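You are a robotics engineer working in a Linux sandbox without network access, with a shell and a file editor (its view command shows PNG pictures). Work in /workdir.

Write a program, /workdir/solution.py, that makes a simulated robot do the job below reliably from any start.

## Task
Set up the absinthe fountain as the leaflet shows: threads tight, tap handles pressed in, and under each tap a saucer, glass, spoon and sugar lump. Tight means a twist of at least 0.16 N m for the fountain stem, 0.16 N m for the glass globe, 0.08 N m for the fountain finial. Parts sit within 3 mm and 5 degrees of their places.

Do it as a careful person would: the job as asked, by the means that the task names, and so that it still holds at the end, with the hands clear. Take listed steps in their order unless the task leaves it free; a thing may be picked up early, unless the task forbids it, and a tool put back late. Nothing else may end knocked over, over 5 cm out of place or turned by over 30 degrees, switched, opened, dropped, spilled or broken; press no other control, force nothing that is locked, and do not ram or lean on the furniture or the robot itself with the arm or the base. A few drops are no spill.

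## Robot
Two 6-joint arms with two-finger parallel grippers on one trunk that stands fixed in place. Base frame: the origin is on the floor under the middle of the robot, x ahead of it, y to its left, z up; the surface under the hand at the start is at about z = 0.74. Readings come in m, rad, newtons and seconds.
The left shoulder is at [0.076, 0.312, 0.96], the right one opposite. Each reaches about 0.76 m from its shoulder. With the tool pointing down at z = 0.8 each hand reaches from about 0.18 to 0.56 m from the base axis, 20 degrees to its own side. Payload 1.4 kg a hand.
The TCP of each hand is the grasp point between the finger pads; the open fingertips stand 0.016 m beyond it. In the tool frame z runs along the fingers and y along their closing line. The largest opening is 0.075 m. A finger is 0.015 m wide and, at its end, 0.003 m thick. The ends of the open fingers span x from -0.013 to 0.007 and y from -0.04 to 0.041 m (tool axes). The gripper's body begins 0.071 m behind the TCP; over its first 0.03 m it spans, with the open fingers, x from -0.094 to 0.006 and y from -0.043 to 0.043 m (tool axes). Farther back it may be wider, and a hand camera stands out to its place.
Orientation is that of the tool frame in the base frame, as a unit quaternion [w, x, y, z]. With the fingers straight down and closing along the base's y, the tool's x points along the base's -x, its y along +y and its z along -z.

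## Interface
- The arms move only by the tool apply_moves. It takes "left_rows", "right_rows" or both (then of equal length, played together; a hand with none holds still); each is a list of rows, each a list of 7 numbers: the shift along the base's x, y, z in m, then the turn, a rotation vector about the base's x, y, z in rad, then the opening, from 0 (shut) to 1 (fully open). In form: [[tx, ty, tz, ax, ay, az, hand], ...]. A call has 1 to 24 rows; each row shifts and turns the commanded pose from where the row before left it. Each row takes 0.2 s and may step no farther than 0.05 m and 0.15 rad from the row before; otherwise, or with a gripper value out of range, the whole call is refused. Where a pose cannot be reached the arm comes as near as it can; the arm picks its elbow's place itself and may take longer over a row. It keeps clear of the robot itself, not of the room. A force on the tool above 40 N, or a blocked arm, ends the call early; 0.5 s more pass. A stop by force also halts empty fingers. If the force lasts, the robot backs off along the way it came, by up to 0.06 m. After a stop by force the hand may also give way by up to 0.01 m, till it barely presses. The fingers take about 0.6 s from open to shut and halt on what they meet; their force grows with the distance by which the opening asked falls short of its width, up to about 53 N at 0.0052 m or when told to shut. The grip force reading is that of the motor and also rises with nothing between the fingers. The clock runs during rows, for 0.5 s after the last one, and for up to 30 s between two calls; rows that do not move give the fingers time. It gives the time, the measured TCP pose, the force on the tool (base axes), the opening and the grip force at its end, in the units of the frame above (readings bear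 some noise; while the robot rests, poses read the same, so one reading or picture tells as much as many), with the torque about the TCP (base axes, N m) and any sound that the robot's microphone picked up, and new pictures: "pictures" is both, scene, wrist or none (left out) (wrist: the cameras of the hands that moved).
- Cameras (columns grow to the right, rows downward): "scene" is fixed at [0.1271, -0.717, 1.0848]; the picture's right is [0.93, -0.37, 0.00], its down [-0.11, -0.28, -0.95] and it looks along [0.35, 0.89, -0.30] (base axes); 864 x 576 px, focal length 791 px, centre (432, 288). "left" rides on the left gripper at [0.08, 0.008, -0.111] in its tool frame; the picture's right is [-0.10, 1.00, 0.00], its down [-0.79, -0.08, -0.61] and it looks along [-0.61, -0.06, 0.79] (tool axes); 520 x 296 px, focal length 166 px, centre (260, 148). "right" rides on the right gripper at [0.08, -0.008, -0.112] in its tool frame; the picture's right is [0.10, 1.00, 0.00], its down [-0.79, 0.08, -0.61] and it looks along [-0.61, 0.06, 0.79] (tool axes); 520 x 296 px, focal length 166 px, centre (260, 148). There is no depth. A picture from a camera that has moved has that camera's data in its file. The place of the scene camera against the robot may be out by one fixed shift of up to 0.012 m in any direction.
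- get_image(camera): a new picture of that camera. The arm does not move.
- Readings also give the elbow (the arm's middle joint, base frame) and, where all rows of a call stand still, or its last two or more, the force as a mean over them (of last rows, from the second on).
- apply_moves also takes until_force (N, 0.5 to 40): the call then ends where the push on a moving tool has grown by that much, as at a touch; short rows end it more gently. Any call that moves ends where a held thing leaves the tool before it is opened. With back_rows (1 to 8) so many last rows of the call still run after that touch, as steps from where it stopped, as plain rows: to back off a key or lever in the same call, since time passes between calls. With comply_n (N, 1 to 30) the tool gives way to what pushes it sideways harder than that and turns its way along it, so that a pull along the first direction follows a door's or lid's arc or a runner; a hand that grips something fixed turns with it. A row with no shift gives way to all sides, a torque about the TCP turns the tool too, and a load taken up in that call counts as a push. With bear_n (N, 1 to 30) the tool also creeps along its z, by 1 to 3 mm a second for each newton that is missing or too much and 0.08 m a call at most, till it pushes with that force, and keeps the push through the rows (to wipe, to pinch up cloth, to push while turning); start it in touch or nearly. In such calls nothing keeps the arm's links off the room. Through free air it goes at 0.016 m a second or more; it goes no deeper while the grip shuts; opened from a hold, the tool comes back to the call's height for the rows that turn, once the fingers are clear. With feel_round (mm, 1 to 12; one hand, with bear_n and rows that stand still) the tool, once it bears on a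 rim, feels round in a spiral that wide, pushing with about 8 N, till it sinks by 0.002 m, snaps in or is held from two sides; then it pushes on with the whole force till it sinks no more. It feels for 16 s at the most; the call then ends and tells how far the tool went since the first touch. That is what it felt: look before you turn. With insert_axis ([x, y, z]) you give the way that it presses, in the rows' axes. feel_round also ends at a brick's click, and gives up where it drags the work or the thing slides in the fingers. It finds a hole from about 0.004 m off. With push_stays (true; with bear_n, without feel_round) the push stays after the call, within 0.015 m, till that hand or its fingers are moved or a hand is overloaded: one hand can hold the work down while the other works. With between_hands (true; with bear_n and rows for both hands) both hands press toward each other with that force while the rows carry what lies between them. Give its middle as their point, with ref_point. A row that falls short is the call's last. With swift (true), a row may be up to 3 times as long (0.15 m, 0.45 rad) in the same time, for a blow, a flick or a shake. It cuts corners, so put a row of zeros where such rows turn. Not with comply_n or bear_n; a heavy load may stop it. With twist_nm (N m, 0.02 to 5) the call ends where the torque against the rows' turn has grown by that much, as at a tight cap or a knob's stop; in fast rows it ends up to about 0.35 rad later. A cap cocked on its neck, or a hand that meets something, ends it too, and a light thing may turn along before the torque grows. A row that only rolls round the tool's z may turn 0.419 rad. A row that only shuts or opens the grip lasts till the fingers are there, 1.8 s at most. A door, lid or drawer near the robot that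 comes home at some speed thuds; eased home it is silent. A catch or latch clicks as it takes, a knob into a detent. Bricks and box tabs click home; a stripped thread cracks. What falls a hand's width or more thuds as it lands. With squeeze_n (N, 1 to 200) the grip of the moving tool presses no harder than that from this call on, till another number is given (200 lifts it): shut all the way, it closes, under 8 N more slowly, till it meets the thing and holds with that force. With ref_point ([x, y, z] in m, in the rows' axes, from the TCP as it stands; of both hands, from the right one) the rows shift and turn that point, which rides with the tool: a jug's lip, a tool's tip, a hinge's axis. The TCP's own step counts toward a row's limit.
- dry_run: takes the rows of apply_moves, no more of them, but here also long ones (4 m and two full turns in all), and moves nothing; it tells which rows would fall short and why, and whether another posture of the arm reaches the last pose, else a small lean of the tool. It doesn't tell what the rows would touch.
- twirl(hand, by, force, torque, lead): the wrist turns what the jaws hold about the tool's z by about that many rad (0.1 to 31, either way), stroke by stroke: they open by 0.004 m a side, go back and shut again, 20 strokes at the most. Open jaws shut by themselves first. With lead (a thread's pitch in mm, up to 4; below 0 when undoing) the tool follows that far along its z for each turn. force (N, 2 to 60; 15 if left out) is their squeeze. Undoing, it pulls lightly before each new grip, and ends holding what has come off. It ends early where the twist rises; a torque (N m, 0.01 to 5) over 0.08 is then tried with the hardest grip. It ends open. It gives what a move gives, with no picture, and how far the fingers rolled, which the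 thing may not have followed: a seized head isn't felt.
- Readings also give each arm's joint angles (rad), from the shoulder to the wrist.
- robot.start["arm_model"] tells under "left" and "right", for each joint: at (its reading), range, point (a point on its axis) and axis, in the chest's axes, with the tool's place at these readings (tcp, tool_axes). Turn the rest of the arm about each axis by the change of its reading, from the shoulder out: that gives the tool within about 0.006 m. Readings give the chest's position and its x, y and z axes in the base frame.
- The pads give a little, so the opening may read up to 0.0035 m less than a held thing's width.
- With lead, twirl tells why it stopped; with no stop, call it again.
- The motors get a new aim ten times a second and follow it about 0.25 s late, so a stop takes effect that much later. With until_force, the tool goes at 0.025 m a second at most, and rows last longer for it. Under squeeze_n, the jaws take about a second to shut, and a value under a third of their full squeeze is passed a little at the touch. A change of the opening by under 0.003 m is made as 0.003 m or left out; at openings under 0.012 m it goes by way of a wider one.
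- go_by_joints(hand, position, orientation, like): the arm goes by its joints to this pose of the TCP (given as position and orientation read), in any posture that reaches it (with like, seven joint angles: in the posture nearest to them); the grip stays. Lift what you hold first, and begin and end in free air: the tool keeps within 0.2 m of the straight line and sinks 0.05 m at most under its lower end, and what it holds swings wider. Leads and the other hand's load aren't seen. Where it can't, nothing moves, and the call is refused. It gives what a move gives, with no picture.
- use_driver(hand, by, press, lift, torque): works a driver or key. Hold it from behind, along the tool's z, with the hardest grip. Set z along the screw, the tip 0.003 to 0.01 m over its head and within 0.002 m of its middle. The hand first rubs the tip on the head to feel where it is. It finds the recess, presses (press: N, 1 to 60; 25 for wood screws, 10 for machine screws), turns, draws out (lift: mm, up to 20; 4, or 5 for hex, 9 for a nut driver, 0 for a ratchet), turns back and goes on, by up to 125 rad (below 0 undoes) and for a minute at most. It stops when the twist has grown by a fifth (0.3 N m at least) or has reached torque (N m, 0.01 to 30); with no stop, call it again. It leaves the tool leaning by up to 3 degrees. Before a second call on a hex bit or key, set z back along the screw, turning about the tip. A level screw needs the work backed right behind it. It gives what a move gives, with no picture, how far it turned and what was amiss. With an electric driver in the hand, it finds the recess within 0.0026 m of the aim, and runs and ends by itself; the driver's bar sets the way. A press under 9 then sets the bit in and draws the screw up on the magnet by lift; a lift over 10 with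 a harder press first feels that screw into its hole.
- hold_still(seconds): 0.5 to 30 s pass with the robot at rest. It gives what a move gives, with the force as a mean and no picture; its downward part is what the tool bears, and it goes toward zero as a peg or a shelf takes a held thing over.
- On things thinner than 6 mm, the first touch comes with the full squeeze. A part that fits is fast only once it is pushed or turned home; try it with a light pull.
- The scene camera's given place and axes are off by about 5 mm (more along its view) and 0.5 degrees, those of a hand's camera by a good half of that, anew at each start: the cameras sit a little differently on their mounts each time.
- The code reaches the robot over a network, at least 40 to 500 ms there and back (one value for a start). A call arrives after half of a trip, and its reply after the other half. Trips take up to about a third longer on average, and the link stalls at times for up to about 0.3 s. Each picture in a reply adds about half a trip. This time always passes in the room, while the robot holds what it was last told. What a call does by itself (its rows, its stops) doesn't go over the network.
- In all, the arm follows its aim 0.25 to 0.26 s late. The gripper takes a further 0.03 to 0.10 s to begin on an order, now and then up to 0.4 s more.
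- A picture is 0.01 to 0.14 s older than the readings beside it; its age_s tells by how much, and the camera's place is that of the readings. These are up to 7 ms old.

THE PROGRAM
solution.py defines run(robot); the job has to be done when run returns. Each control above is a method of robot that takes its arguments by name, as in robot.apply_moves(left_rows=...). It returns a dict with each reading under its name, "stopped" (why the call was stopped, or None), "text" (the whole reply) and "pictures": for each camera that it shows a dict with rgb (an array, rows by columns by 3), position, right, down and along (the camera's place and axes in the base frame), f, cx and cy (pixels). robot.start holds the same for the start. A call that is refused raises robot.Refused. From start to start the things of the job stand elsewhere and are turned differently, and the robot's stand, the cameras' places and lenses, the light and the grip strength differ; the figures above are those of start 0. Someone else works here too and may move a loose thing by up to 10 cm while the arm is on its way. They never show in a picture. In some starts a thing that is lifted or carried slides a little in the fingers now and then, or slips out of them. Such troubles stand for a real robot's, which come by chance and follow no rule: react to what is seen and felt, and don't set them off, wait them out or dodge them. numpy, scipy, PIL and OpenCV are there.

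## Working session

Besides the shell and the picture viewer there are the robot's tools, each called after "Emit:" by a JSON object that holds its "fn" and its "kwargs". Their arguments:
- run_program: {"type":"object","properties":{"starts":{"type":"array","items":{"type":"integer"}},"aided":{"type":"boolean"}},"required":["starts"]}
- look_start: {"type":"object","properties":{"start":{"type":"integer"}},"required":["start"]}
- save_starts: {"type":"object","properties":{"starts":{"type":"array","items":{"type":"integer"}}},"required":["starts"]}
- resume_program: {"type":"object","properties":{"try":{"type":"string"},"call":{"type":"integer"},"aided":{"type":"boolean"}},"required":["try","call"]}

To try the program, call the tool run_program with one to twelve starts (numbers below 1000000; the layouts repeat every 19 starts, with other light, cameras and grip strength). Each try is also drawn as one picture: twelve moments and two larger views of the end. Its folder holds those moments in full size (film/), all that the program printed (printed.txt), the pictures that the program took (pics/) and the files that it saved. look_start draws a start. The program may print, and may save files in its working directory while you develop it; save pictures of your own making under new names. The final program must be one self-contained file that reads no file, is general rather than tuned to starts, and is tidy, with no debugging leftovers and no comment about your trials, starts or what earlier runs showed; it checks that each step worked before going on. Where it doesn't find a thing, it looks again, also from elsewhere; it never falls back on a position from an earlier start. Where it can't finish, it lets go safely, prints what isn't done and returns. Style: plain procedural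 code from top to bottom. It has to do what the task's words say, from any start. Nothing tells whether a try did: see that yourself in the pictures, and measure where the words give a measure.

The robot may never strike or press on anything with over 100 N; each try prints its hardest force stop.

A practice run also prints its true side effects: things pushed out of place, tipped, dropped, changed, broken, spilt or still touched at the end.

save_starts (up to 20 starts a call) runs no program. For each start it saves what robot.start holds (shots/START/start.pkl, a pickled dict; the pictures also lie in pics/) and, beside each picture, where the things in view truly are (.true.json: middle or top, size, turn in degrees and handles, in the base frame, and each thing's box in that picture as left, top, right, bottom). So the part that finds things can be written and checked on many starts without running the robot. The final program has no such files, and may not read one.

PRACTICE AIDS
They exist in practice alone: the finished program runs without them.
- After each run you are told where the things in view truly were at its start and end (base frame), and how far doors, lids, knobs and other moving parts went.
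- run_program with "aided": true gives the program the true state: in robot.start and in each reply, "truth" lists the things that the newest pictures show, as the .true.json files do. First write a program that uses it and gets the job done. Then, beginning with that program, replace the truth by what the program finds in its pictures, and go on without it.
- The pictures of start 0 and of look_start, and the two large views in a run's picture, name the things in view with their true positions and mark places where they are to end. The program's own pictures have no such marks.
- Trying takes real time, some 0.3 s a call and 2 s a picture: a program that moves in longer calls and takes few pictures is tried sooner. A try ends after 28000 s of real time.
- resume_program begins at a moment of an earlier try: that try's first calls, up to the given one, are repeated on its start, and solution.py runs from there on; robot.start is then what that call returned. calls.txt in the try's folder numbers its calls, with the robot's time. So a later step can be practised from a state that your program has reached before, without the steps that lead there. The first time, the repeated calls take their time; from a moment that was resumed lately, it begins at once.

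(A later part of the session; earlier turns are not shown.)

```bash
cd /workdir; ps aux | grep [d]og.sh; cat src/job.py
```

```text
agent    18285  0.0  0.1   5392  4212 ?        Ss   08:37   0:00 bash /workdir/t/dog.sh
STEPS = [("stem", "plinth", at(z=20)), ("bar", "stem", at(z=210)), ("washer", "bar", at(z=18.4)), ("globe", "bar", at(z=21.4)),
         ("handle 1", "bar", at(86, 0, 8.7)), ("handle 2", "bar", at(-86, 0, 8.7)), ("guard", "globe", at(z=20.5)),
         ("finial", "lid", at(z=28)), ("lid", "globe", at(z=132.4)),
         ("saucer 1", "plinth", at(118, 0, 15)), ("saucer 2", "plinth", at(-118, 0, 15)),
         ("glass 1", "saucer 1", at(z=4.5)), ("glass 2", "saucer 2", at(z=4.5)),
         ("spoon 1", "glass 1", at(z=126, turn=(0, 0, 90))), ("spoon 2", "glass 2", at(z=126, turn=(0, 0, 90))),
         ("sugar 1", "spoon 1", at(z=2)), ("sugar 2", "spoon 2", at(z=2))]
STOCK = ["plinth", "leaflet", "saucer 1", "saucer 2", "holder", "bar", "bar stand", "rack", "washer", "washer stand", "lid", "stem", "dish",
         "finial", "handle 1", "handle 2", "spoon 1", "spoon 2", "globe", "glass 1", "glass 2", "guard", "sugar 1", "sugar 2"]
BEARING_REACH = 0.505


def take_stock(views, points):
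    """Finds the table and everything on it; what the pictures do not show counts as lost."""
    S.table, S.things = pose(p=TABLE_Z * EZ), {}
    find_table(views)
    for name in STOCK:
        kind, low, high = name.rstrip(" 12"), -TABLE_HALF - 0.02, TABLE_HALF + 0.02
        if kind == "sugar" and not S.things["dish"].lost:
            low, high = carry(inv(S.table), middle(S.things["dish"]))[:2] + np.array([[-0.03], [0.03]])
        result = search(kind, views, low, high)
        thing = add_thing(name, SHAPES[kind], result.place if result else S.table)
        thing.lost = thing.absent = not result or result.score < 0.15
        thing.misses = 4 * thing.lost
        log("  stock", name, "%.2f" % (result.score if result else 0), carry(inv(S.table), middle(thing)) * 1000)  # dev
        if kind == "leaflet":
            thing.pose = square_leaflet(thing.pose, points, views).place
            log("  leaflet", dpose(result.place, thing.pose))  # dev
        if kind in ("plinth", "dish"):
            level_table(views)
    S.fields.clear()
    add_thing("room", SURROUNDINGS, S.table)
    plinth = S.things["plinth"]
    plinth.pose = min(like_places(plinth.shape, plinth.pose), key=lambda place: place[1, 0])


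def span(points):
    """How far points lie from the nearer shoulder, seen from above."""
    return np.hypot(points[..., 0] - 0.06, np.abs(points[..., 1]) - 0.3)


def aside(thing, goal=None, away=None, lean=0.0):
    """Free spots for a thing, the likeliest first: on its way to a goal, or away from a point that is to be cleared."""
    spots = free_spots(thing, lean)
    cost = 4 * norm(spots[:, :3, 3] - middle(thing), axis=1) + 2 * (spots[:, 2, 2] < 0.9) + rng.exponential(0.3, len(spots))
    cost += 10 * (norm(spots[:, :2, 3] - S.things["plinth"].pose[:2, 3], axis=1) < 0.25)
    if thing.kind == "lid":
        cost += 10 * ramp(np.abs(span(spots[:, :3, 3]) - 0.38), 0.05, 0.12)
    if goal:
        cost += np.minimum(promise(thing, spots, {hand: hold_costs(hand, thing, goal) for hand in HANDS}), 8)
    if away is not None:
        cost += 10 * (norm(spots[:, :2, 3] - away[:2], axis=1) < 0.22)
    if thing.hand:
        T = spots[:, None] @ like_places(thing.shape, np.eye(4)) @ inv(thing.in_hand)
        low = over_table(thing.hand, T.reshape(-1, 4, 4), np.full(T[..., 0, 0].size, thing.grip.opening)).reshape(T.shape[:2]) < 0
        cost += 20 * ((solve(thing.hand, T)[1] < 0.05) | low).all(1)
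    else:
        here = site(thing.shape, thing.pose, count=36)
        cost += np.minimum(promise(thing, spots, {hand: hold_costs(hand, thing, here) for hand in HANDS}), 30)
    spots = list(spots[np.argsort(cost)[:25]])
    if thing.kind in ("spoon", "washer", "bar") and thing.home is not None and norm(thing.home[:3, 3] - thing.pose[:3, 3]) > 0.1:
        spots.insert(0, thing.home)
    return [spot_site(thing, spot) for spot in spots]


def spot_for(thing, goal=None):
    """A spot at which a held thing can be put down with the grip as it is, and the way there."""
    spots = (spot for lean in (0.0, 0.3, 0.6, 0.9) for spot in aside(thing, goal, lean=lean) if landing(thing, spot))
    for spot in islice(spots, 8):
        way = approach(thing, spot)
        if way:
            log("===== aside", thing.name, way.place[:3, 3] * 1000)  # dev
            return spot, way
    raise Trouble(f"there is no spot to put the {thing.name} down")


def blocker_of(thing):
    """The loose part without which the hands get at a thing best, or None."""
    here, gains = site(thing.shape, thing.pose, count=36), {}
    near = [t for t in S.things.values() if t.kind in HOLDS and t is not thing and not t.parent and norm(middle(t) - middle(thing)) < 0.22]
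    for each in near:
        each.absent = True
        gains[each.name] = sum(np.exp(-hold_costs(hand, thing, here)[0] / 3).sum() for hand in HANDS) * (1 + middle(each)[2] - middle(thing)[2])
        each.absent = False
    return max((each for each in near if gains[each.name]), key=lambda each: gains[each.name], default=None)


def fetch(thing, goal, first=None):
    """Picks a thing up, or first another that is named, lies on it or is in the way; gives the spot that this is to be carried to, if not to the goal."""
    burden = max((t for t in S.things.values() if thing in family(t)[1:]), key=lambda t: len(family(t)), default=first)
    move, thing.pose = None, shifted(thing.pose, max(-height_over_table(thing), 0) * up())
    for count in () if burden else (3600, 3600, 9000 if thing.shape.folds else 3600):
        grips_of(thing, count)
        move = plan_move(thing, goal) or move
        if move and (move.site is goal or move.onward):
            break
        del S.grips[thing.name, thing.kind], thing.onward[:]
    if move is None:
        blocker = burden or blocker_of(thing)
        moves = (plan_move(blocker, spot, 0) for spot in aside(blocker, away=middle(thing))[:3]) if blocker else ()
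        move = next(filter(None, moves), None)
        if move is None:
            S.grips.clear()
            lose(thing, "cannot be gripped")
        thing = blocker
    log("=====", thing.name, told(move), "final" if move.site is goal else "stop")  # dev
    pick(thing, move)
    thing.onward = thing.onward + move.onward
    return None if move.site is goal else move.site


def check_seat(thing, views, leeway):
    """Makes sure by sight that a thing sits at its place, on its own seat and in the whole."""
    parent, how = thing.parent, FITTINGS[thing.kind]
    aside_by, above, turned = inspect(thing, views)
    thing.off = (parent.off + aside_by) * bool(how.drop or not how.feels)
    faults = [norm(aside_by) / (0.002 if how.drop else 0.0025), norm(thing.off) / 0.0026, abs(above) / 0.003, turned / how.turn]
    worst = 0 if how.thread else faults[-1] if thing.fast else max(faults)
    if worst > leeway or how.push and not thing.fast:
        thing.parent, thing.done, thing.faults = parent if thing.fast else None, False, thing.faults + 1
        thing.lead = thing.lead - (aside_by + parent.off / 2) / 2 * bool(how.drop and norm(aside_by) < 0.005)
        raise Trouble(f"the {thing.name} sits off its place")
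    shift_thing(thing, shifted(parent.pose @ thing.seat, aside_by))
    thing.done, thing.amiss = True, worst > 1.65


def recover(thing, parent, seat):
    """Looks for whatever has been lost; a thing that was lost near its seat is first looked for on it."""
    near = norm(horizontal(thing.pose[:3, 3] - (parent.pose @ seat)[:3, 3])) < 0.04
    if thing.lost and near and not (thing.sought or thing.parent or family(parent)[-1].lost):
        thing.parent, thing.seat, thing.pose = parent, seat, parent.pose @ seat
        thing.sought, thing.lost, thing.absent = True, False, False
        inspect(thing, [])
        thing.sought, thing.faults = False, thing.faults + 3
    for each in list(S.things.values()):
        needed = each is thing or each in family(parent)
        if each.lost or each.absent and needed:
            relocate(each)
        if each.absent and needed:
            raise Impasse(f"the {each.name} cannot be found")


def advance(thing, parent, seat, plan):
    """Takes the next step that brings a thing onto its seat."""
    held, how, hands = S.held["left"] or S.held["right"], FITTINGS[thing.kind], []
    for hand in HANDS if plan.upset else ():
        get_clear(hand)
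    plan.upset = False
    recover(thing, parent, seat)
    if thing.parent and how.push and thing.fast:
        hands = straighten(thing)
    if thing.parent is None:
        goal = seat_site(thing, parent, inv(parent.pose) @ shifted(parent.pose @ seat, thing.lead - parent.off / 2))
        too_far = parent.kind == "lid" and span(parent.pose[:3, 3]) > BEARING_REACH and plan.troubles < 4
        if held is None:
            plan.stop = fetch(thing, goal, parent if too_far else None)
            return
        way = approach(held, plan.stop or goal) if (plan.stop or held is thing and not too_far) and held.grip.faults < 3 else None
        if way is None:
            (plan.stop, way), held.grip.faults = spot_for(held, goal if held is thing else None), 0
        try:
            if plan.stop:
                put_down(held, way)
                return
            hands = mount(thing, parent, way)
        except Trouble:
            held.grip.faults += 1
            S.failures += [way.place @ inv(held.in_hand)] * (held.grip.faults > 1)
            lift_off(held, way)
            raise
        thing.parent, thing.seat = parent, seat
        if not how.thread:
            rest = min(like_places(thing.shape, parent.pose @ seat), key=lambda place: norm(place - thing.pose))
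            thing.pose = shifted(rest, horizontal(thing.pose[:3, 3] - rest[:3, 3]))
    if how.thread and not thing.fast:
        checkpoint(thing.name + "_started")  # dev
        hands = tighten(thing)
    if thing.kind == "finial":
        thing.done, parent.kind, parent.shape = True, "crowned lid", SHAPES["crowned lid"]
        del S.things[thing.name]
    else:
        check_seat(thing, [look(hand) for hand in hands], 1 + 0.07 * thing.faults)


def install(name, parent_name, seat):
    thing, parent, plan = S.things[name], S.things[parent_name], Bag(stop=None, upset=False, troubles=0)
    for _ in range(40):
        try:
            advance(thing, parent, seat, plan)
        except MISHAPS as trouble:
            log("TROUBLE", trouble if isinstance(trouble, Trouble) else traceback.format_exc())  # dev
            plan.upset, plan.troubles = True, plan.troubles + 1
            if plan.troubles > 10:
                raise
        if thing.done:
            checkpoint(name.replace(" ", ""))  # dev
            return
    raise Trouble(f"the {name} could not be brought to its place")


def undone():
    return [step for step in STEPS if step[0] in S.things and not S.things[step[0]].done]


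def review():
    """Looks the taps and the place settings over once more; a part that has been shifted counts as not done."""
    for names in (["handle 1", "handle 2"], *([f"{kind} {number}" for kind in ("saucer", "glass", "spoon", "sugar")] for number in "12")):
        things = [S.things[name] for name in names]
        try:
            views = find_bar(S.things["bar"]) if things[0].fast else glance(middle(things[1]) + 0.03 * up(), 4, skip=names)
            for thing in things:
                check_seat(thing, views, FITTINGS[thing.kind].leeway + 0.07 * thing.faults)
        except Trouble as trouble:
            log("REVIEW", trouble)  # dev
            for thing in things:
                thing.done &= not family(thing)[-1].lost


def leave():
    """Puts down what the hands still hold, and takes them clear of the work."""
    for hand in HANDS:
        try:
            if S.held[hand]:
                put_down(S.held[hand], spot_for(S.held[hand])[1])
        except MISHAPS:
            let_down(hand)
    for hand in HANDS:
        try:
            get_clear(hand)
            park(hand)
        except MISHAPS as trouble:
            print(f"The {hand} hand is not at rest: {trouble}.")


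def run(robot):
    begin(robot)
    try:
        take_stock(*survey())
        for _ in range(5):
            while undone():
                install(*undone()[0])
            review()
            if not undone():
                break
    except (Impasse, *MISHAPS) as trouble:
        print(f"Stopped: {trouble}.")
    leave()
    missing = [step[0] for step in (undone() if "plinth" in S.things else STEPS)] + [t.name for t in S.things.values() if t.done and t.amiss]
    print("Not done: " + ", ".join(missing) + "." if missing else "The fountain is set up.")
```

```bash
cd /workdir; cat src/handle.py
```

```text
SQUEEZE = {"stem": 60, "bar": 40, "washer": 6, "globe": 60, "glass": 40, "sugar": 6}
TWIST_GRIP = {"stem": 1.4, "globe": 0.47, "finial": 1.0}


def joints_for(hand, T):
    q, reach = solve(hand, T)
    if np.min(reach) < -0.03:
        raise Trouble(f"a pose is out of the {hand} arm's reach")
    return q


def set_fingers(hand, opening, **options):
    send(hand, [aimed(hand)] * 3, opening, **options)


def withdraw(hand, opening, shifts):
    """Opens the fingers and draws them straight away."""
    T = tool(hand)
    set_fingers(hand, opening)
    follow(hand, solve(hand, shifted(T, shifts))[0], 0.3)


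def get_clear(hand, opening=0.0):
    """Draws an empty hand out of a tight place."""
    if not S.held[hand] and (opening or clearance(hand, joints(hand), partner=False)[0] < 0.006):
        find_aim(hand)
        opening = min(max(opening, gap(hand) + 0.008), MAX_GAP)
        way = way_out(hand, tool(hand), opening)
        withdraw(hand, opening, way.shifts if way else np.outer((0.02, 0.04), unit(0.3 * up() - tool(hand)[:3, 2])))


def give_up_grip(thing, hand, grip, way, why):
    """Backs away from a thing, which is then to be looked for anew and taken another way."""
    S.failures.append(thing.pose @ grip.frame)
    withdraw(hand, grip.opening, way.empty)
    lose(family(thing)[-1], why)


def reach_round(thing, hand, grip, way, from_afar=True):
    """Brings the open fingers round a thing, looking at it anew on the way there."""
    park(other(hand))
    thing.pose, S.gap[hand], views = way.place, grip.opening, []
    back = -(way.place @ grip.frame)[:3, 2]
    shifts = way.empty[-1] + np.array([0.05 * (back + up()), 0.07 * up(), 0.07 * back, 0.03 * (back + up())])
    q, reach = solve(hand, shifted(way.place @ grip.frame, shifts))
    for shift in [*shifts[(reach > 0) & (clearance(hand, q) > 0.02) & from_afar][:1], way.empty[-1]]:
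        travel(hand, joints_for(hand, shifted(thing.pose @ grip.frame, shift)))
        views.append(look(hand))
        check_neighbours(thing, views[-1:])
        check_place(thing, views)
        if norm(carry(thing.pose, grip.contact) - carry(way.place, grip.contact)) > 0.008 or difference(thing.shape, way.place, thing.pose)[1] > 0.12:
            raise Trouble(f"the {thing.name} lies otherwise than was thought")
    settle(hand, joints_for(hand, shifted(thing.pose @ grip.frame, way.empty[-1])), tolerance=0.0015)
    stopped = follow(hand, joints_for(hand, shifted(thing.pose @ grip.frame, np.r_[way.empty[::-1], [np.zeros(3)]])), 0.3)
    goal = joints_for(hand, thing.pose @ grip.frame)
    if stopped or not settle(hand, goal, tolerance=0.0015) and norm((tool(hand) - fk(hand, goal))[:3, 3]) > 0.004:
        give_up_grip(thing, hand, grip, way, "could not be reached")
    check_place(thing, views + [snap(hand)], 0.002)
    settle(hand, joints_for(hand, thing.pose @ grip.frame))


def has_hold(hand, width):
    return max(0.9 * width - 0.005, 0.4 * width) < gap(hand) < 1.1 * width + 0.004


def grasp(thing, move):
    hand, grip = move.hand, move.grip
    reach_round(thing, hand, grip, move.start)
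    if lies_flat(thing):
        follow(hand, joints_for(hand, thing.pose @ grip.frame), 0.25, 2.5)
    set_fingers(hand, 0, squeeze_n=SQUEEZE.get(thing.kind, 30))
    log("  shut, expected %.1f" % (grip.width * 1000), felt(hand))  # dev
    if not has_hold(hand, grip.width):
        give_up_grip(thing, hand, grip, move.start, "was not between the fingers")
    grip.width, thing.home = gap(hand), thing.pose if thing.home is None else thing.home
    thing.in_hand = inv(tool(hand)) @ thing.pose
    thing.in_hand[1, 3] -= carry(thing.in_hand, grip.contact)[1]
    thing.hand, thing.grip, thing.planned, S.held[hand], S.taken = hand, grip, move.end, thing, thing
    thing.parent, thing.done, thing.sought, thing.turned = None, False, False, 0.0


def pick(thing, move):
    grasp(thing, move)
    T = tool(move.hand)
    follow(move.hand, solve(move.hand, shifted(T, move.start.loaded))[0], 0.3)
    check_hold(thing, [look(move.hand)])
    if has_slid(thing, move.start):
        S.failures.append(T)


def over(thing, place, heights):
    """Joint angles that hold a thing at heights over a place."""
    return joints_for(thing.hand, shifted(place, np.multiply.outer(heights, up())) @ inv(thing.in_hand))


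def height_over(thing, place):
    return (world_pose(thing)[:3, 3] - place[:3, 3]) @ up()


def lower(thing, place, height, tolerance=0.0008):
    """Brings a held thing's foot straight up or down, and then precisely, to a height over a place; tells whether it met nothing."""
    follow(thing.hand, over(thing, place, np.linspace(height_over(thing, place), height, 5)[1:]), 0.25)
    return settle(thing.hand, over(thing, place, height), thing.in_hand[:3, 3], tolerance)


def lift_off(thing, way):
    """Lifts a thing that is still held near its place straight up to the top of its way down."""
    top = way.loaded[-1] @ up()
    rise = min(top + 0.004 - height_over(thing, way.place), top + 0.03)
    if thing.hand and rise > 0 and norm(horizontal(middle(thing) - way.origin)) < 0.1:
        follow(thing.hand, solve(thing.hand, shifted(tool(thing.hand), np.outer(np.linspace(0, rise, 8)[1:], up())))[0], 0.25)


def creep(thing, place, bottom):
    """Lowers a held thing in short, corrected steps till it is down at a height over a place or rests on something.

    It gives how far aside its foot was at the last free step.
    """
    top = height_over(thing, place)
    heights = np.linspace(top, bottom - 0.003, max(int((top - bottom) / 0.0017), 0) + 4)
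    goals, foot = over(thing, place, heights), world_pose(thing)[:3, 3] - place[:3, 3]
    for last, goal, height in zip(goals, goals[1:], heights[1:]):
        free = height_over(thing, place)
        nudge(thing.hand, goal, thing.in_hand[:3, 3], goal - last)
        if height_over(thing, place) < free - 0.001:
            foot = world_pose(thing)[:3, 3] - place[:3, 3]
        if not bottom < height_over(thing, place) < height + 0.0035 or norm(horizontal(held_back(thing.hand, thing.in_hand[:3, 3]))) > 0.011:
            break
    return horizontal(foot)


def touch_down(thing, place):
    """Feels at what height a held thing meets its place, and centres it there; gives the place at that height.

    The arm gives way at a slant as it hands over a weight, so a heavy thing is set down anew till it lands in the middle.
    """
    creep(thing, place, -0.003)
    log("  crept", (world_pose(thing)[:3, 3] - place[:3, 3]) * 1000, felt(thing.hand))  # dev
    place = shifted(place, min(height_over(thing, place), 0.003) * up())
    q, weight = over(thing, place, 0.0), 9.81 * thing.shape.mass * (thing.shape.mass > 0.1)
    J = jacobian(thing.hand, q, place[:3, 3])[3:]
    slant = J / STIFFNESS @ J[2]
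    lead = 0.0012 * horizontal(slant) / slant[2] * (weight > 0)
    for _ in range(4):
        lower(thing, shifted(place, lead), 0.0012, 0.0006)
        log("  centred", (world_pose(thing)[:3, 3] - place[:3, 3]) * 1000, felt(thing.hand))  # dev
        if weight:
            follow(thing.hand, q, 0.25, weight, carry(place, thing.shape.weight_at))
        miss = horizontal(world_pose(thing)[:3, 3] - place[:3, 3])
        log("  landed", miss * 1000)  # dev
        if norm(miss) < 0.001:
            break
        lead -= 0.6 * miss * (weight > 0)
    return place


def feel_in(thing, place, mouth):
    """Dabs a held thing on the likeliest spots round its place till it sinks past the mouth; gives the place as it was felt, or None."""
    spots = 0.0013 * rng.normal(size=(400, 2)) @ S.table[:3, :2].T
    odds, spot = np.ones(len(spots)), np.zeros(3)
    for _ in range(7):
        aside = spot + creep(thing, shifted(place, spot), mouth - 0.003)
        log("  dab", spot * 1000, aside * 1000, "h %.1f mouth %.1f" % (height_over(thing, place) * 1000, mouth * 1000), felt(thing.hand))  # dev
        if height_over(thing, place) < mouth - 0.0025:
            return shifted(place, (spot + aside * (thing.grip.contact[2] < 0.06)) / 2)
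        odds *= 0.15 + 0.85 * ramp(norm(spots - aside, axis=1), 0.0007, 0.0016)
        spot = spots[((norm(spots - spots[:, None], axis=2) < 0.001) @ odds).argmax()]
        lower(thing, shifted(place, spot), height_over(thing, place) + 0.003)
    return None


def slide_to(thing, place, height, push=0.0):
    """Moves a held thing straight down to a height over a place, if need be under a push; tells whether it got there."""
    if height_over(thing, place) > height + 0.002:
        q = over(thing, place, np.linspace(height_over(thing, place), height, 4)[1:])
        follow(thing.hand, q, 0.25, push, place[:3, 3])
        if push:
            follow(thing.hand, q[-1], 0.25)
        log("  at %.1f push %.1f" % (height * 1000, push), (world_pose(thing)[:3, 3] - place[:3, 3]) * 1000, felt(thing.hand))  # dev
    return height_over(thing, place) < height + 0.0035 + 0.1 * height


def insert(thing, place, mouth):
    """Takes a held thing from just over the mouth down to its place; gives that place as it was felt."""
    felt_place, guided = feel_in(thing, place, mouth), thing.grip.contact[2] < 0.06
    for height in [*np.arange(mouth - 0.018, 0.004, -0.025), 0]:
        if felt_place is None:
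            break
        down = slide_to(thing, felt_place, height)
        if guided:
            felt_place = shifted(felt_place, 0.7 * horizontal(world_pose(thing)[:3, 3] - felt_place[:3, 3]))
            down = down or slide_to(thing, felt_place, height, 1.5 + 9.81 * thing.shape.mass)
        if not down:
            felt_place = feel_in(thing, felt_place, height_over(thing, place))
    if felt_place is None:
        raise Trouble(f"the {thing.name} did not go in")
    return felt_place


def release(thing, place, way, drop=None):
    """Leaves a held thing at its place; unless it is to drop the last bit, the weight of a heavy one is handed over before the fingers open."""
    hand, q = thing.hand, over(thing, place, drop or 0.0)
    let_go(thing)
    if thing.shape.mass > 0.1 and drop:
        send(hand, [motor_aim(hand, q)] * 2, thing.grip.opening)
    elif thing.shape.mass > 0.1:
        follow(hand, q, 0.25)
        log("  handed", (carry(tool(hand), thing.in_hand[:3, 3]) - place[:3, 3]) * 1000, felt(hand))  # dev
    thing.pose = place
    withdraw(hand, thing.grip.opening, way.empty)


def has_slid(thing, way, leeway=1.0):
    """Whether a held thing sits otherwise in the fingers than it did when its way was planned."""
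    shift, turn = difference(thing.shape, way.in_hand, thing.in_hand)
    return shift > 0.008 * leeway or turn > 0.12 * leeway


def approach(thing, where):
    """How a held thing gets from here to a site, with a clear path to the top of its way down; or None."""
    park(other(thing.hand))
    way = landing(thing, where)
    if not way and norm(thing.planned.origin - where.origin) < 0.002 and not has_slid(thing, thing.planned, 0.5):
        way = thing.planned
    if way:
        way.path = plan_route(thing.hand, over(thing, way.place, way.loaded[-1] @ up()), 0.027)
    return way if way and way.path is not None else None


def check_carried(thing, way, views):
    check_hold(thing, views)
    if has_slid(thing, way):
        raise Trouble(f"the {thing.name} moved in the fingers")


def put_down(thing, way):
    hand = thing.hand
    go(hand, way.path, 0.8)
    send(hand, [aimed(hand)])
    views = side_views(thing, way, middle(thing), [], 1 if thing.shape.centre[2] > 0.05 else 0)
    check_carried(thing, way, views)
    check_neighbours(thing, views)
    if not lower(thing, way.place, 0.0005, 0.0012) and height_over(thing, way.place) > 0.006 and thing.faults < 3:
        thing.faults, thing.grip.faults = thing.faults + 1, 2
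        raise Trouble(f"the {thing.name} met something over the table")
    release(thing, way.place, way)
    thing.pose = shifted(thing.pose, ((way.origin - way.place[:3, 3]) @ up()) * up())
    check_place(thing, [look(hand)], 0.004)


def let_down(hand):
    """Lowers what a hand holds till it rests on something, and lets go of it there."""
    for _ in range(60):
        T = tool(hand)
        if not S.held[hand] or held_back(hand, np.zeros(3))[2] < -0.008:
            break
        send(hand, [motor_aim(hand, solve(hand, shifted(T, -depth * up()))[0]) for depth in (0.004, 0.008, 0.012)])
    if S.held[hand]:
        let_go(S.held[hand])
    get_clear(hand)


def post_helper(thing, way, point, skip, sight):
    """Brings the other hand's camera to where it sees a point across another line of sight; tells whether it could."""
    hand, helper = thing.hand, other(thing.hand)
    T = way.place @ inv(thing.in_hand)
    facing = solve(hand, shifted(T, np.array([np.zeros(3), way.empty[-1]])))[0]
    add_thing("seated", thing.shape, way.place)
    goal = viewpoint(helper, point, 0.35, [sight, -sight], [*skip, "seated"], facing=facing)
    del S.things["seated"]
    path = None if goal is None else plan_route(helper, goal, 0.02)
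    if path is not None:
        go(helper, path)
        send(helper, [aimed(helper)])
    return path is not None


def side_views(thing, way, point, skip, count, posted=False):
    """Pictures of a held thing and a point near it: by the other hand from new sides and, if posted, from where it is, then by its own."""
    helper = other(thing.hand)
    views = [snap(helper)] if posted else []
    for _ in range(count):
        eye = views[-1].pose[:3, 3] if views else carry(tool(thing.hand), S.mount[thing.hand][:3, 3])
        if post_helper(thing, way, point, skip, horizontal(eye - point)):
            views.append(snap(helper))
    return views + [snap(thing.hand)]


def align(thing, parent, views):
    """Fits a held thing and what it is to go on together, starting from several heights."""
    pairs = [(holding(thing), resting(parent)) for _ in range(3)]
    for (carried, base), lift in zip(pairs, (0, 0.003, -0.003)):
        carried.place = carried.start @ pose(p=lift * EZ)
        fit([carried, base], views, (0.005, 0.003, 0.002, 0.001, 0.0005, 0.0003), 0.0015)
    carried, base = max(pairs, key=lambda pair: pair[0].support + pair[1].support)
    note("align", thing, carried, views); note("align", parent, base, views)  # dev
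    if not borne_out(parent, base):
        lose(family(parent)[-1], "is not where it was")
    thing.in_hand = carried.place
    shift_thing(parent, base.place)


def fit_on_seat(thing, start, views, coarse):
    """Fits a thing and what it sits on together."""
    placed = guess(thing.shape, start, doubt(start, 0.003, 0.003, 0.04, 0.08, up()), [thing.name])
    placed.base = resting(thing.parent, 0.001 if thing.parent.parent else 0.003)
    fit([placed, placed.base], views, (0.008, 0.006, 0.004, 0.002, 0.001, 0.0005, 0.0003)[0 if coarse else 2:], 0.0012)
    note("inspect", thing, placed, views); note("inspect", thing.parent, placed.base, views)  # dev
    placed.seen = placed.counts.max(initial=0) >= 15 and placed.support > SEAT_SUPPORT.get(thing.kind, 0.22)
    placed.found, seat = thing.parent.pose @ inv(placed.base.place) @ placed.place, thing.parent.pose @ thing.seat
    waist = thing.shape.centre[2] * EZ * (thing.kind != "guard")
    placed.off, placed.turned = carry(placed.found, waist) - carry(seat, waist), difference(thing.shape, seat, placed.found)[1]
    if thing.kind == "handle":
        placed.turned = max(placed.turned, 1.7 * abs(bar_skew(thing.parent, placed.base.place)))
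    log("  off", placed.off * 1000, "%.1f deg" % (placed.turned * 57.3))  # dev
    return placed


def inspect(thing, views):
    """Fits a thing that has been left on its seat, from more sides if in doubt; gives how far it is off sideways and upward (m), and turned (rad)."""
    placed = fit_on_seat(thing, thing.pose, views, False)
    if not placed.seen or norm(placed.off) > 0.0018 or placed.turned > 0.04 or FITTINGS[thing.kind].drop and len(views) < 4:
        skip = [t.name for t in S.things.values() if t in family(thing) or thing in family(t)]
        views = views[-3:] + (find_bar(thing.parent) if thing.kind == "handle" else glance(middle(thing), 3, skip=skip))
        placed = fit_on_seat(thing, thing.pose, views, not placed.seen)
    if placed.support < 0.36 and not thing.fast:
        turned = fit_on_seat(thing, seat_scan(thing, views, 0.012), views, False)
        placed = turned if turned.seen and turned.support > max(1.3 * placed.support, 0.27) else placed
    if not placed.seen:
        stays = borne_out(thing.parent, placed.base)
        if stays and thing.fast:
            return np.zeros(3), 0.0, 0.0
        if not thing.fast and (stays or not thing.parent.parent):
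            thing.parent, thing.done = None, False
        lose(family(thing)[-1], "is not where it was put")
    shift_thing(thing, placed.found)
    return horizontal(placed.off), placed.off @ up(), placed.turned


def press(thing, place):
    """Pushes a held thing home, harder each time, till it is heard to snap in; the push is taken off again within the same move.

    One that is down in its socket but does not snap stays there, to be taken by a grip that can push harder.
    """
    hand, q = thing.hand, over(thing, place, 0.0)
    for force in FITTINGS[thing.kind].push * np.array([0.7, 0.85, 1]):
        force = most_push(hand, q, force, place[:3, 3], MAX_BRIEF_LAG)
        stopped = send(hand, [motor_aim(hand, q, share * force, place[:3, 3]) for share in np.interp(np.arange(1, 25), [0, 10, 15, 24], [0, 1, 1, 0.05])])
        log("  press %.1f" % force, (world_pose(thing)[:3, 3] - place[:3, 3]) * 1000, felt(hand))  # dev
        if thing.fast or stopped or height_over(thing, place) > 0.007:
            break
    S.failures += [fk(hand, q)] * (not thing.fast)
    if not thing.fast and height_over(thing, place) > 0.007:
        raise Trouble(f"the {thing.name} did not snap in")


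def bar_skew(bar, place):
    """By what angle the tap bar at a place is turned from the line of the plinth."""
    off = inv(bar.parent.pose @ bar.seat) @ place
    return np.arctan(off[1, 0] / off[0, 0])


def square_bar(bar, handle, place, way):
    """Turns the tap bar into line by a handle that is held fast in it, and gives the handle's new place.

    The push that this takes grows slowly, and is taken off again so that the hand does not spring aside as it opens.
    """
    hand, here, push = handle.hand, world_pose(handle), 0.0
    turn = turn_about(bar.pose[:3, 3], -bar_skew(bar, bar.pose) * up())
    shift_thing(bar, turn @ bar.pose)
    place, way.empty, sideways = turn @ place, way.empty @ turn[:3, :3].T, bar.pose[:3, 1]
    spin = turn_about(here[:3, 3], rotvec(place[:3, :3] @ here[:3, :3].T) @ up() * up())
    q = joints_for(hand, shifted(spin @ tool(hand), horizontal((place - here)[:3, 3])))
    lever = sideways @ jacobian(hand, q, place[:3, 3])[3:]
    follow(hand, q, 0.25, 0.5, place[:3, 3])
    for _ in range(14):
        miss = (place - world_pose(handle))[:3, 3] @ sideways
        if abs(miss) < 0.0008:
            break
        push = np.clip(push + (miss + 0.0006 * np.sign(miss)) / (lever / STIFFNESS @ lever), -4, 4)
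        send(hand, [motor_aim(hand, q, 0.5, place[:3, 3]) + push * lever / STIFFNESS] * 2)
    follow(hand, joints(hand), 0.25)
    log("  squared", np.degrees(rotvec(turn[:3, :3])), "push %.1f" % push, _, (world_pose(handle) - place)[:3, 3] * 1000, felt(hand))  # dev
    return place


def straighten(handle):
    """Takes hold of a handle that is fast in the tap bar once more, and turns it and the bar into line; gives the hand that did it."""
    bar, skip = handle.parent, [t.name for t in family(handle.parent)]
    here = site(handle.shape, handle.pose, 0.002, skip)
    there = site(handle.shape, turn_about(bar.pose[:3, 3], -bar_skew(bar, bar.pose) * up()) @ handle.pose, 0.002, skip)
    move = direct_move(handle, here, there, {hand: hold_costs(hand, handle, there) for hand in HANDS})
    if move is None:
        return []
    log("===== straighten", told(move))  # dev
    grasp(handle, move)
    place = min(like_places(handle.shape, bar.pose @ handle.seat), key=lambda place: norm(place - handle.pose))
    release(handle, square_bar(bar, handle, place, move.start), move.start)
    handle.parent = bar
    return [move.hand]


def start_thread(thing, place):
    """Turns a held part onto its thread under a light push, and makes sure that a pull no longer lifts it; gives where it then stands."""
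    hand, foot = thing.hand, place[:3, 3]
    places = place @ pose(axis_turn(2, -np.linspace(0, FITTINGS[thing.kind].start, 9)))
    q = joints_for(hand, places @ inv(thing.in_hand))
    follow(hand, q, 0.3, 5 + 9.81 * thing.shape.mass, foot)
    low = height_over(thing, place)
    log("  turned", (world_pose(thing)[:3, 3] - place[:3, 3]) * 1000, felt(hand))  # dev
    follow(hand, q[-1], 0.25, -3.5, foot)
    log("  pulled", (world_pose(thing)[:3, 3] - place[:3, 3]) * 1000, felt(hand))  # dev
    if height_over(thing, place) > low + 0.003:
        raise Trouble(f"the {thing.name} did not catch its thread")
    return places


def twist_on(thing, hand):
    """The twist with which a thing resists a clockwise turn; a high one is the mean of three readings."""
    twists = []
    while len(twists) < (3 if sum(twists) > 0.07 else 1):
        if twists:
            send(hand, [aimed(hand)])
        twists.append((S.now[hand + "_moment"] + np.cross(tool(hand)[:3, 3] - thing.pose[:3, 3], S.now[hand + "_force"])) @ up())
    return np.mean(twists)


def turn_once(thing, stroke, twists):
    """Grips a started part, turns it through one stroke and brings the open fingers back; tells how often it stood firm.

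    The fingers squeeze so lightly that they slip before the work is moved. Work that stands loose is held still by a push.
    """
    how, hand, grip, firm, loose = FITTINGS[thing.kind], stroke.hand, stroke.grip, 0, thing.parent.kind == "lid"
    slips = (np.array(twists) > 0.12).sum()
    set_fingers(hand, 0, squeeze_n=min(TWIST_GRIP[thing.kind] / grip.width * 1.06 ** min(slips, 8), 60))
    if not has_hold(hand, grip.width):
        give_up_grip(thing, hand, grip, stroke, "was not between the fingers")
    sink = np.clip(0.0002 * stroke.angles, 0, max(height_over(thing, thing.parent.pose @ thing.seat), 0))
    q = joints_for(hand, thing.pose @ pose(axis_turn(2, -stroke.angles), -np.outer(sink, EZ)) @ grip.frame)
    for first in range(1, len(q), 2):
        last, near_end = min(first + 1, len(q) - 1), thing.turned > 2 * np.pi * how.turns
        follow(hand, q[first:last + 1], 0.8, how.bear if near_end else min(how.bear, 9), thing.pose[:3, 3])
        thing.turned += stroke.angles[last] - stroke.angles[first - 1]
        if loose and norm(horizontal((tool(hand) - fk(hand, q[last]))[:3, 3])) > 0.0075:
            break
        twists.append(twist_on(thing, hand))
        firm += near_end and twists[-1] > 1.25 * how.thread + np.clip(np.median(twists), 0, 0.05)
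        if firm + stroke.firm == 2:
            break
    log("  stroke", "%.1f" % (thing.turned / 6.283), " ".join("%.2f" % t for t in twists[-(last + 1) // 2:]), (tool(hand)[:3, 3] - fk(hand, q[last])[:3, 3]) * 1000, felt(hand))  # dev
    follow(hand, q[last], 0.25)
    thing.pose = shifted(thing.pose, -sink[last] * up())
    if loose:
        shift_thing(thing.parent, shifted(thing.parent.pose, horizontal((tool(hand) - fk(hand, q[last]))[:3, 3])))
    set_fingers(hand, grip.opening)
    follow(hand, joints_for(hand, thing.pose @ pose(axis_turn(2, -stroke.angles[last::-1])) @ grip.frame), 0.9)
    if loose:
        check_place(thing, [look(hand)])
    return firm


def tighten(thing):
    """Screws a started part down, stroke by stroke, till it has twice stood firm against well over the twist that it needs."""
    stroke, twists = turning_grip(thing, FITTINGS[thing.kind].bear), []
    hand, grip, stroke.firm = stroke.hand, stroke.grip, 0
    log("===== tighten", thing.name, hand, "c%.1f" % stroke.cost, grip.contact * 1000, len(stroke.angles), "pitch %.0f" % np.degrees(np.arcsin(-grip.frame[2, 2])))  # dev
    reach_round(thing, hand, grip, stroke)
    for _ in range(int(60 / stroke.angles[-1])):
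        stroke.firm += turn_once(thing, stroke, twists)
        if stroke.firm == 2:
            break
        settle(hand, joints_for(hand, thing.pose @ grip.frame), tolerance=0.0015, tries=2)
    withdraw(hand, grip.opening, stroke.empty)
    if stroke.firm < 2:
        raise Trouble(f"the {thing.name} did not come tight")
    thing.fast = True
    return [hand]


def line_up(thing, parent, way, views, height):
    """Centres a held thing by sight at a height over its seat, and gives the seat's place."""
    before = parent.pose
    check_carried(thing, way, views)
    align(thing, parent, views)
    way.place = parent.pose @ inv(before) @ way.place
    settle(thing.hand, over(thing, way.place, height_over(thing, way.place)), thing.in_hand[:3, 3], 0.002)
    if not lower(thing, way.place, height, 0.0006) and height_over(thing, way.place) > height + 0.003:
        raise Trouble(f"the {thing.name} met something over its seat")
    return way.place


def mount(thing, parent, way):
    """Carries a held thing over its seat, lines it up by sight, and leaves it there; gives the hands that can see it."""
    how, hand, mouth = FITTINGS[thing.kind], thing.hand, way.loaded[-1] @ up() - 0.012
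    go(hand, way.path, 0.8)
    views = side_views(thing, way, way.place[:3, 3] + (mouth + 0.004) * up(), [parent.name], 1)
    point, hands = line_up(thing, parent, way, views, mouth + 0.004)[:3, 3] + (mouth + 0.004) * up(), [view.hand for view in views[::-1]]
    place = line_up(thing, parent, way, side_views(thing, way, point, [parent.name], how.feels, len(hands) > 1), mouth + 0.0029)
    if how.feels:
        place = insert(thing, place, mouth)
    if how.drop:
        lower(thing, way.place, how.drop)
        place = line_up(thing, parent, way, side_views(thing, way, way.place[:3, 3] + 0.005 * up(), [parent.name], 2), how.drop)
        log("  hover", (world_pose(thing)[:3, 3] - place[:3, 3]) * 1000, felt(hand))  # dev
    elif not how.feels:
        place = touch_down(thing, place)
    if how.push:
        press(thing, shifted(place, -how.stop * up()))
        place = square_bar(parent, thing, shifted(way.place, -how.stop * up()), way) if thing.fast else place
    if how.start:
        park(other(hand))
        places = start_thread(thing, place)
        place, way.empty = places[-1], way.empty @ (places[-1] @ inv(place))[:3, :3].T
    release(thing, place, way, how.drop)
    return hands
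```

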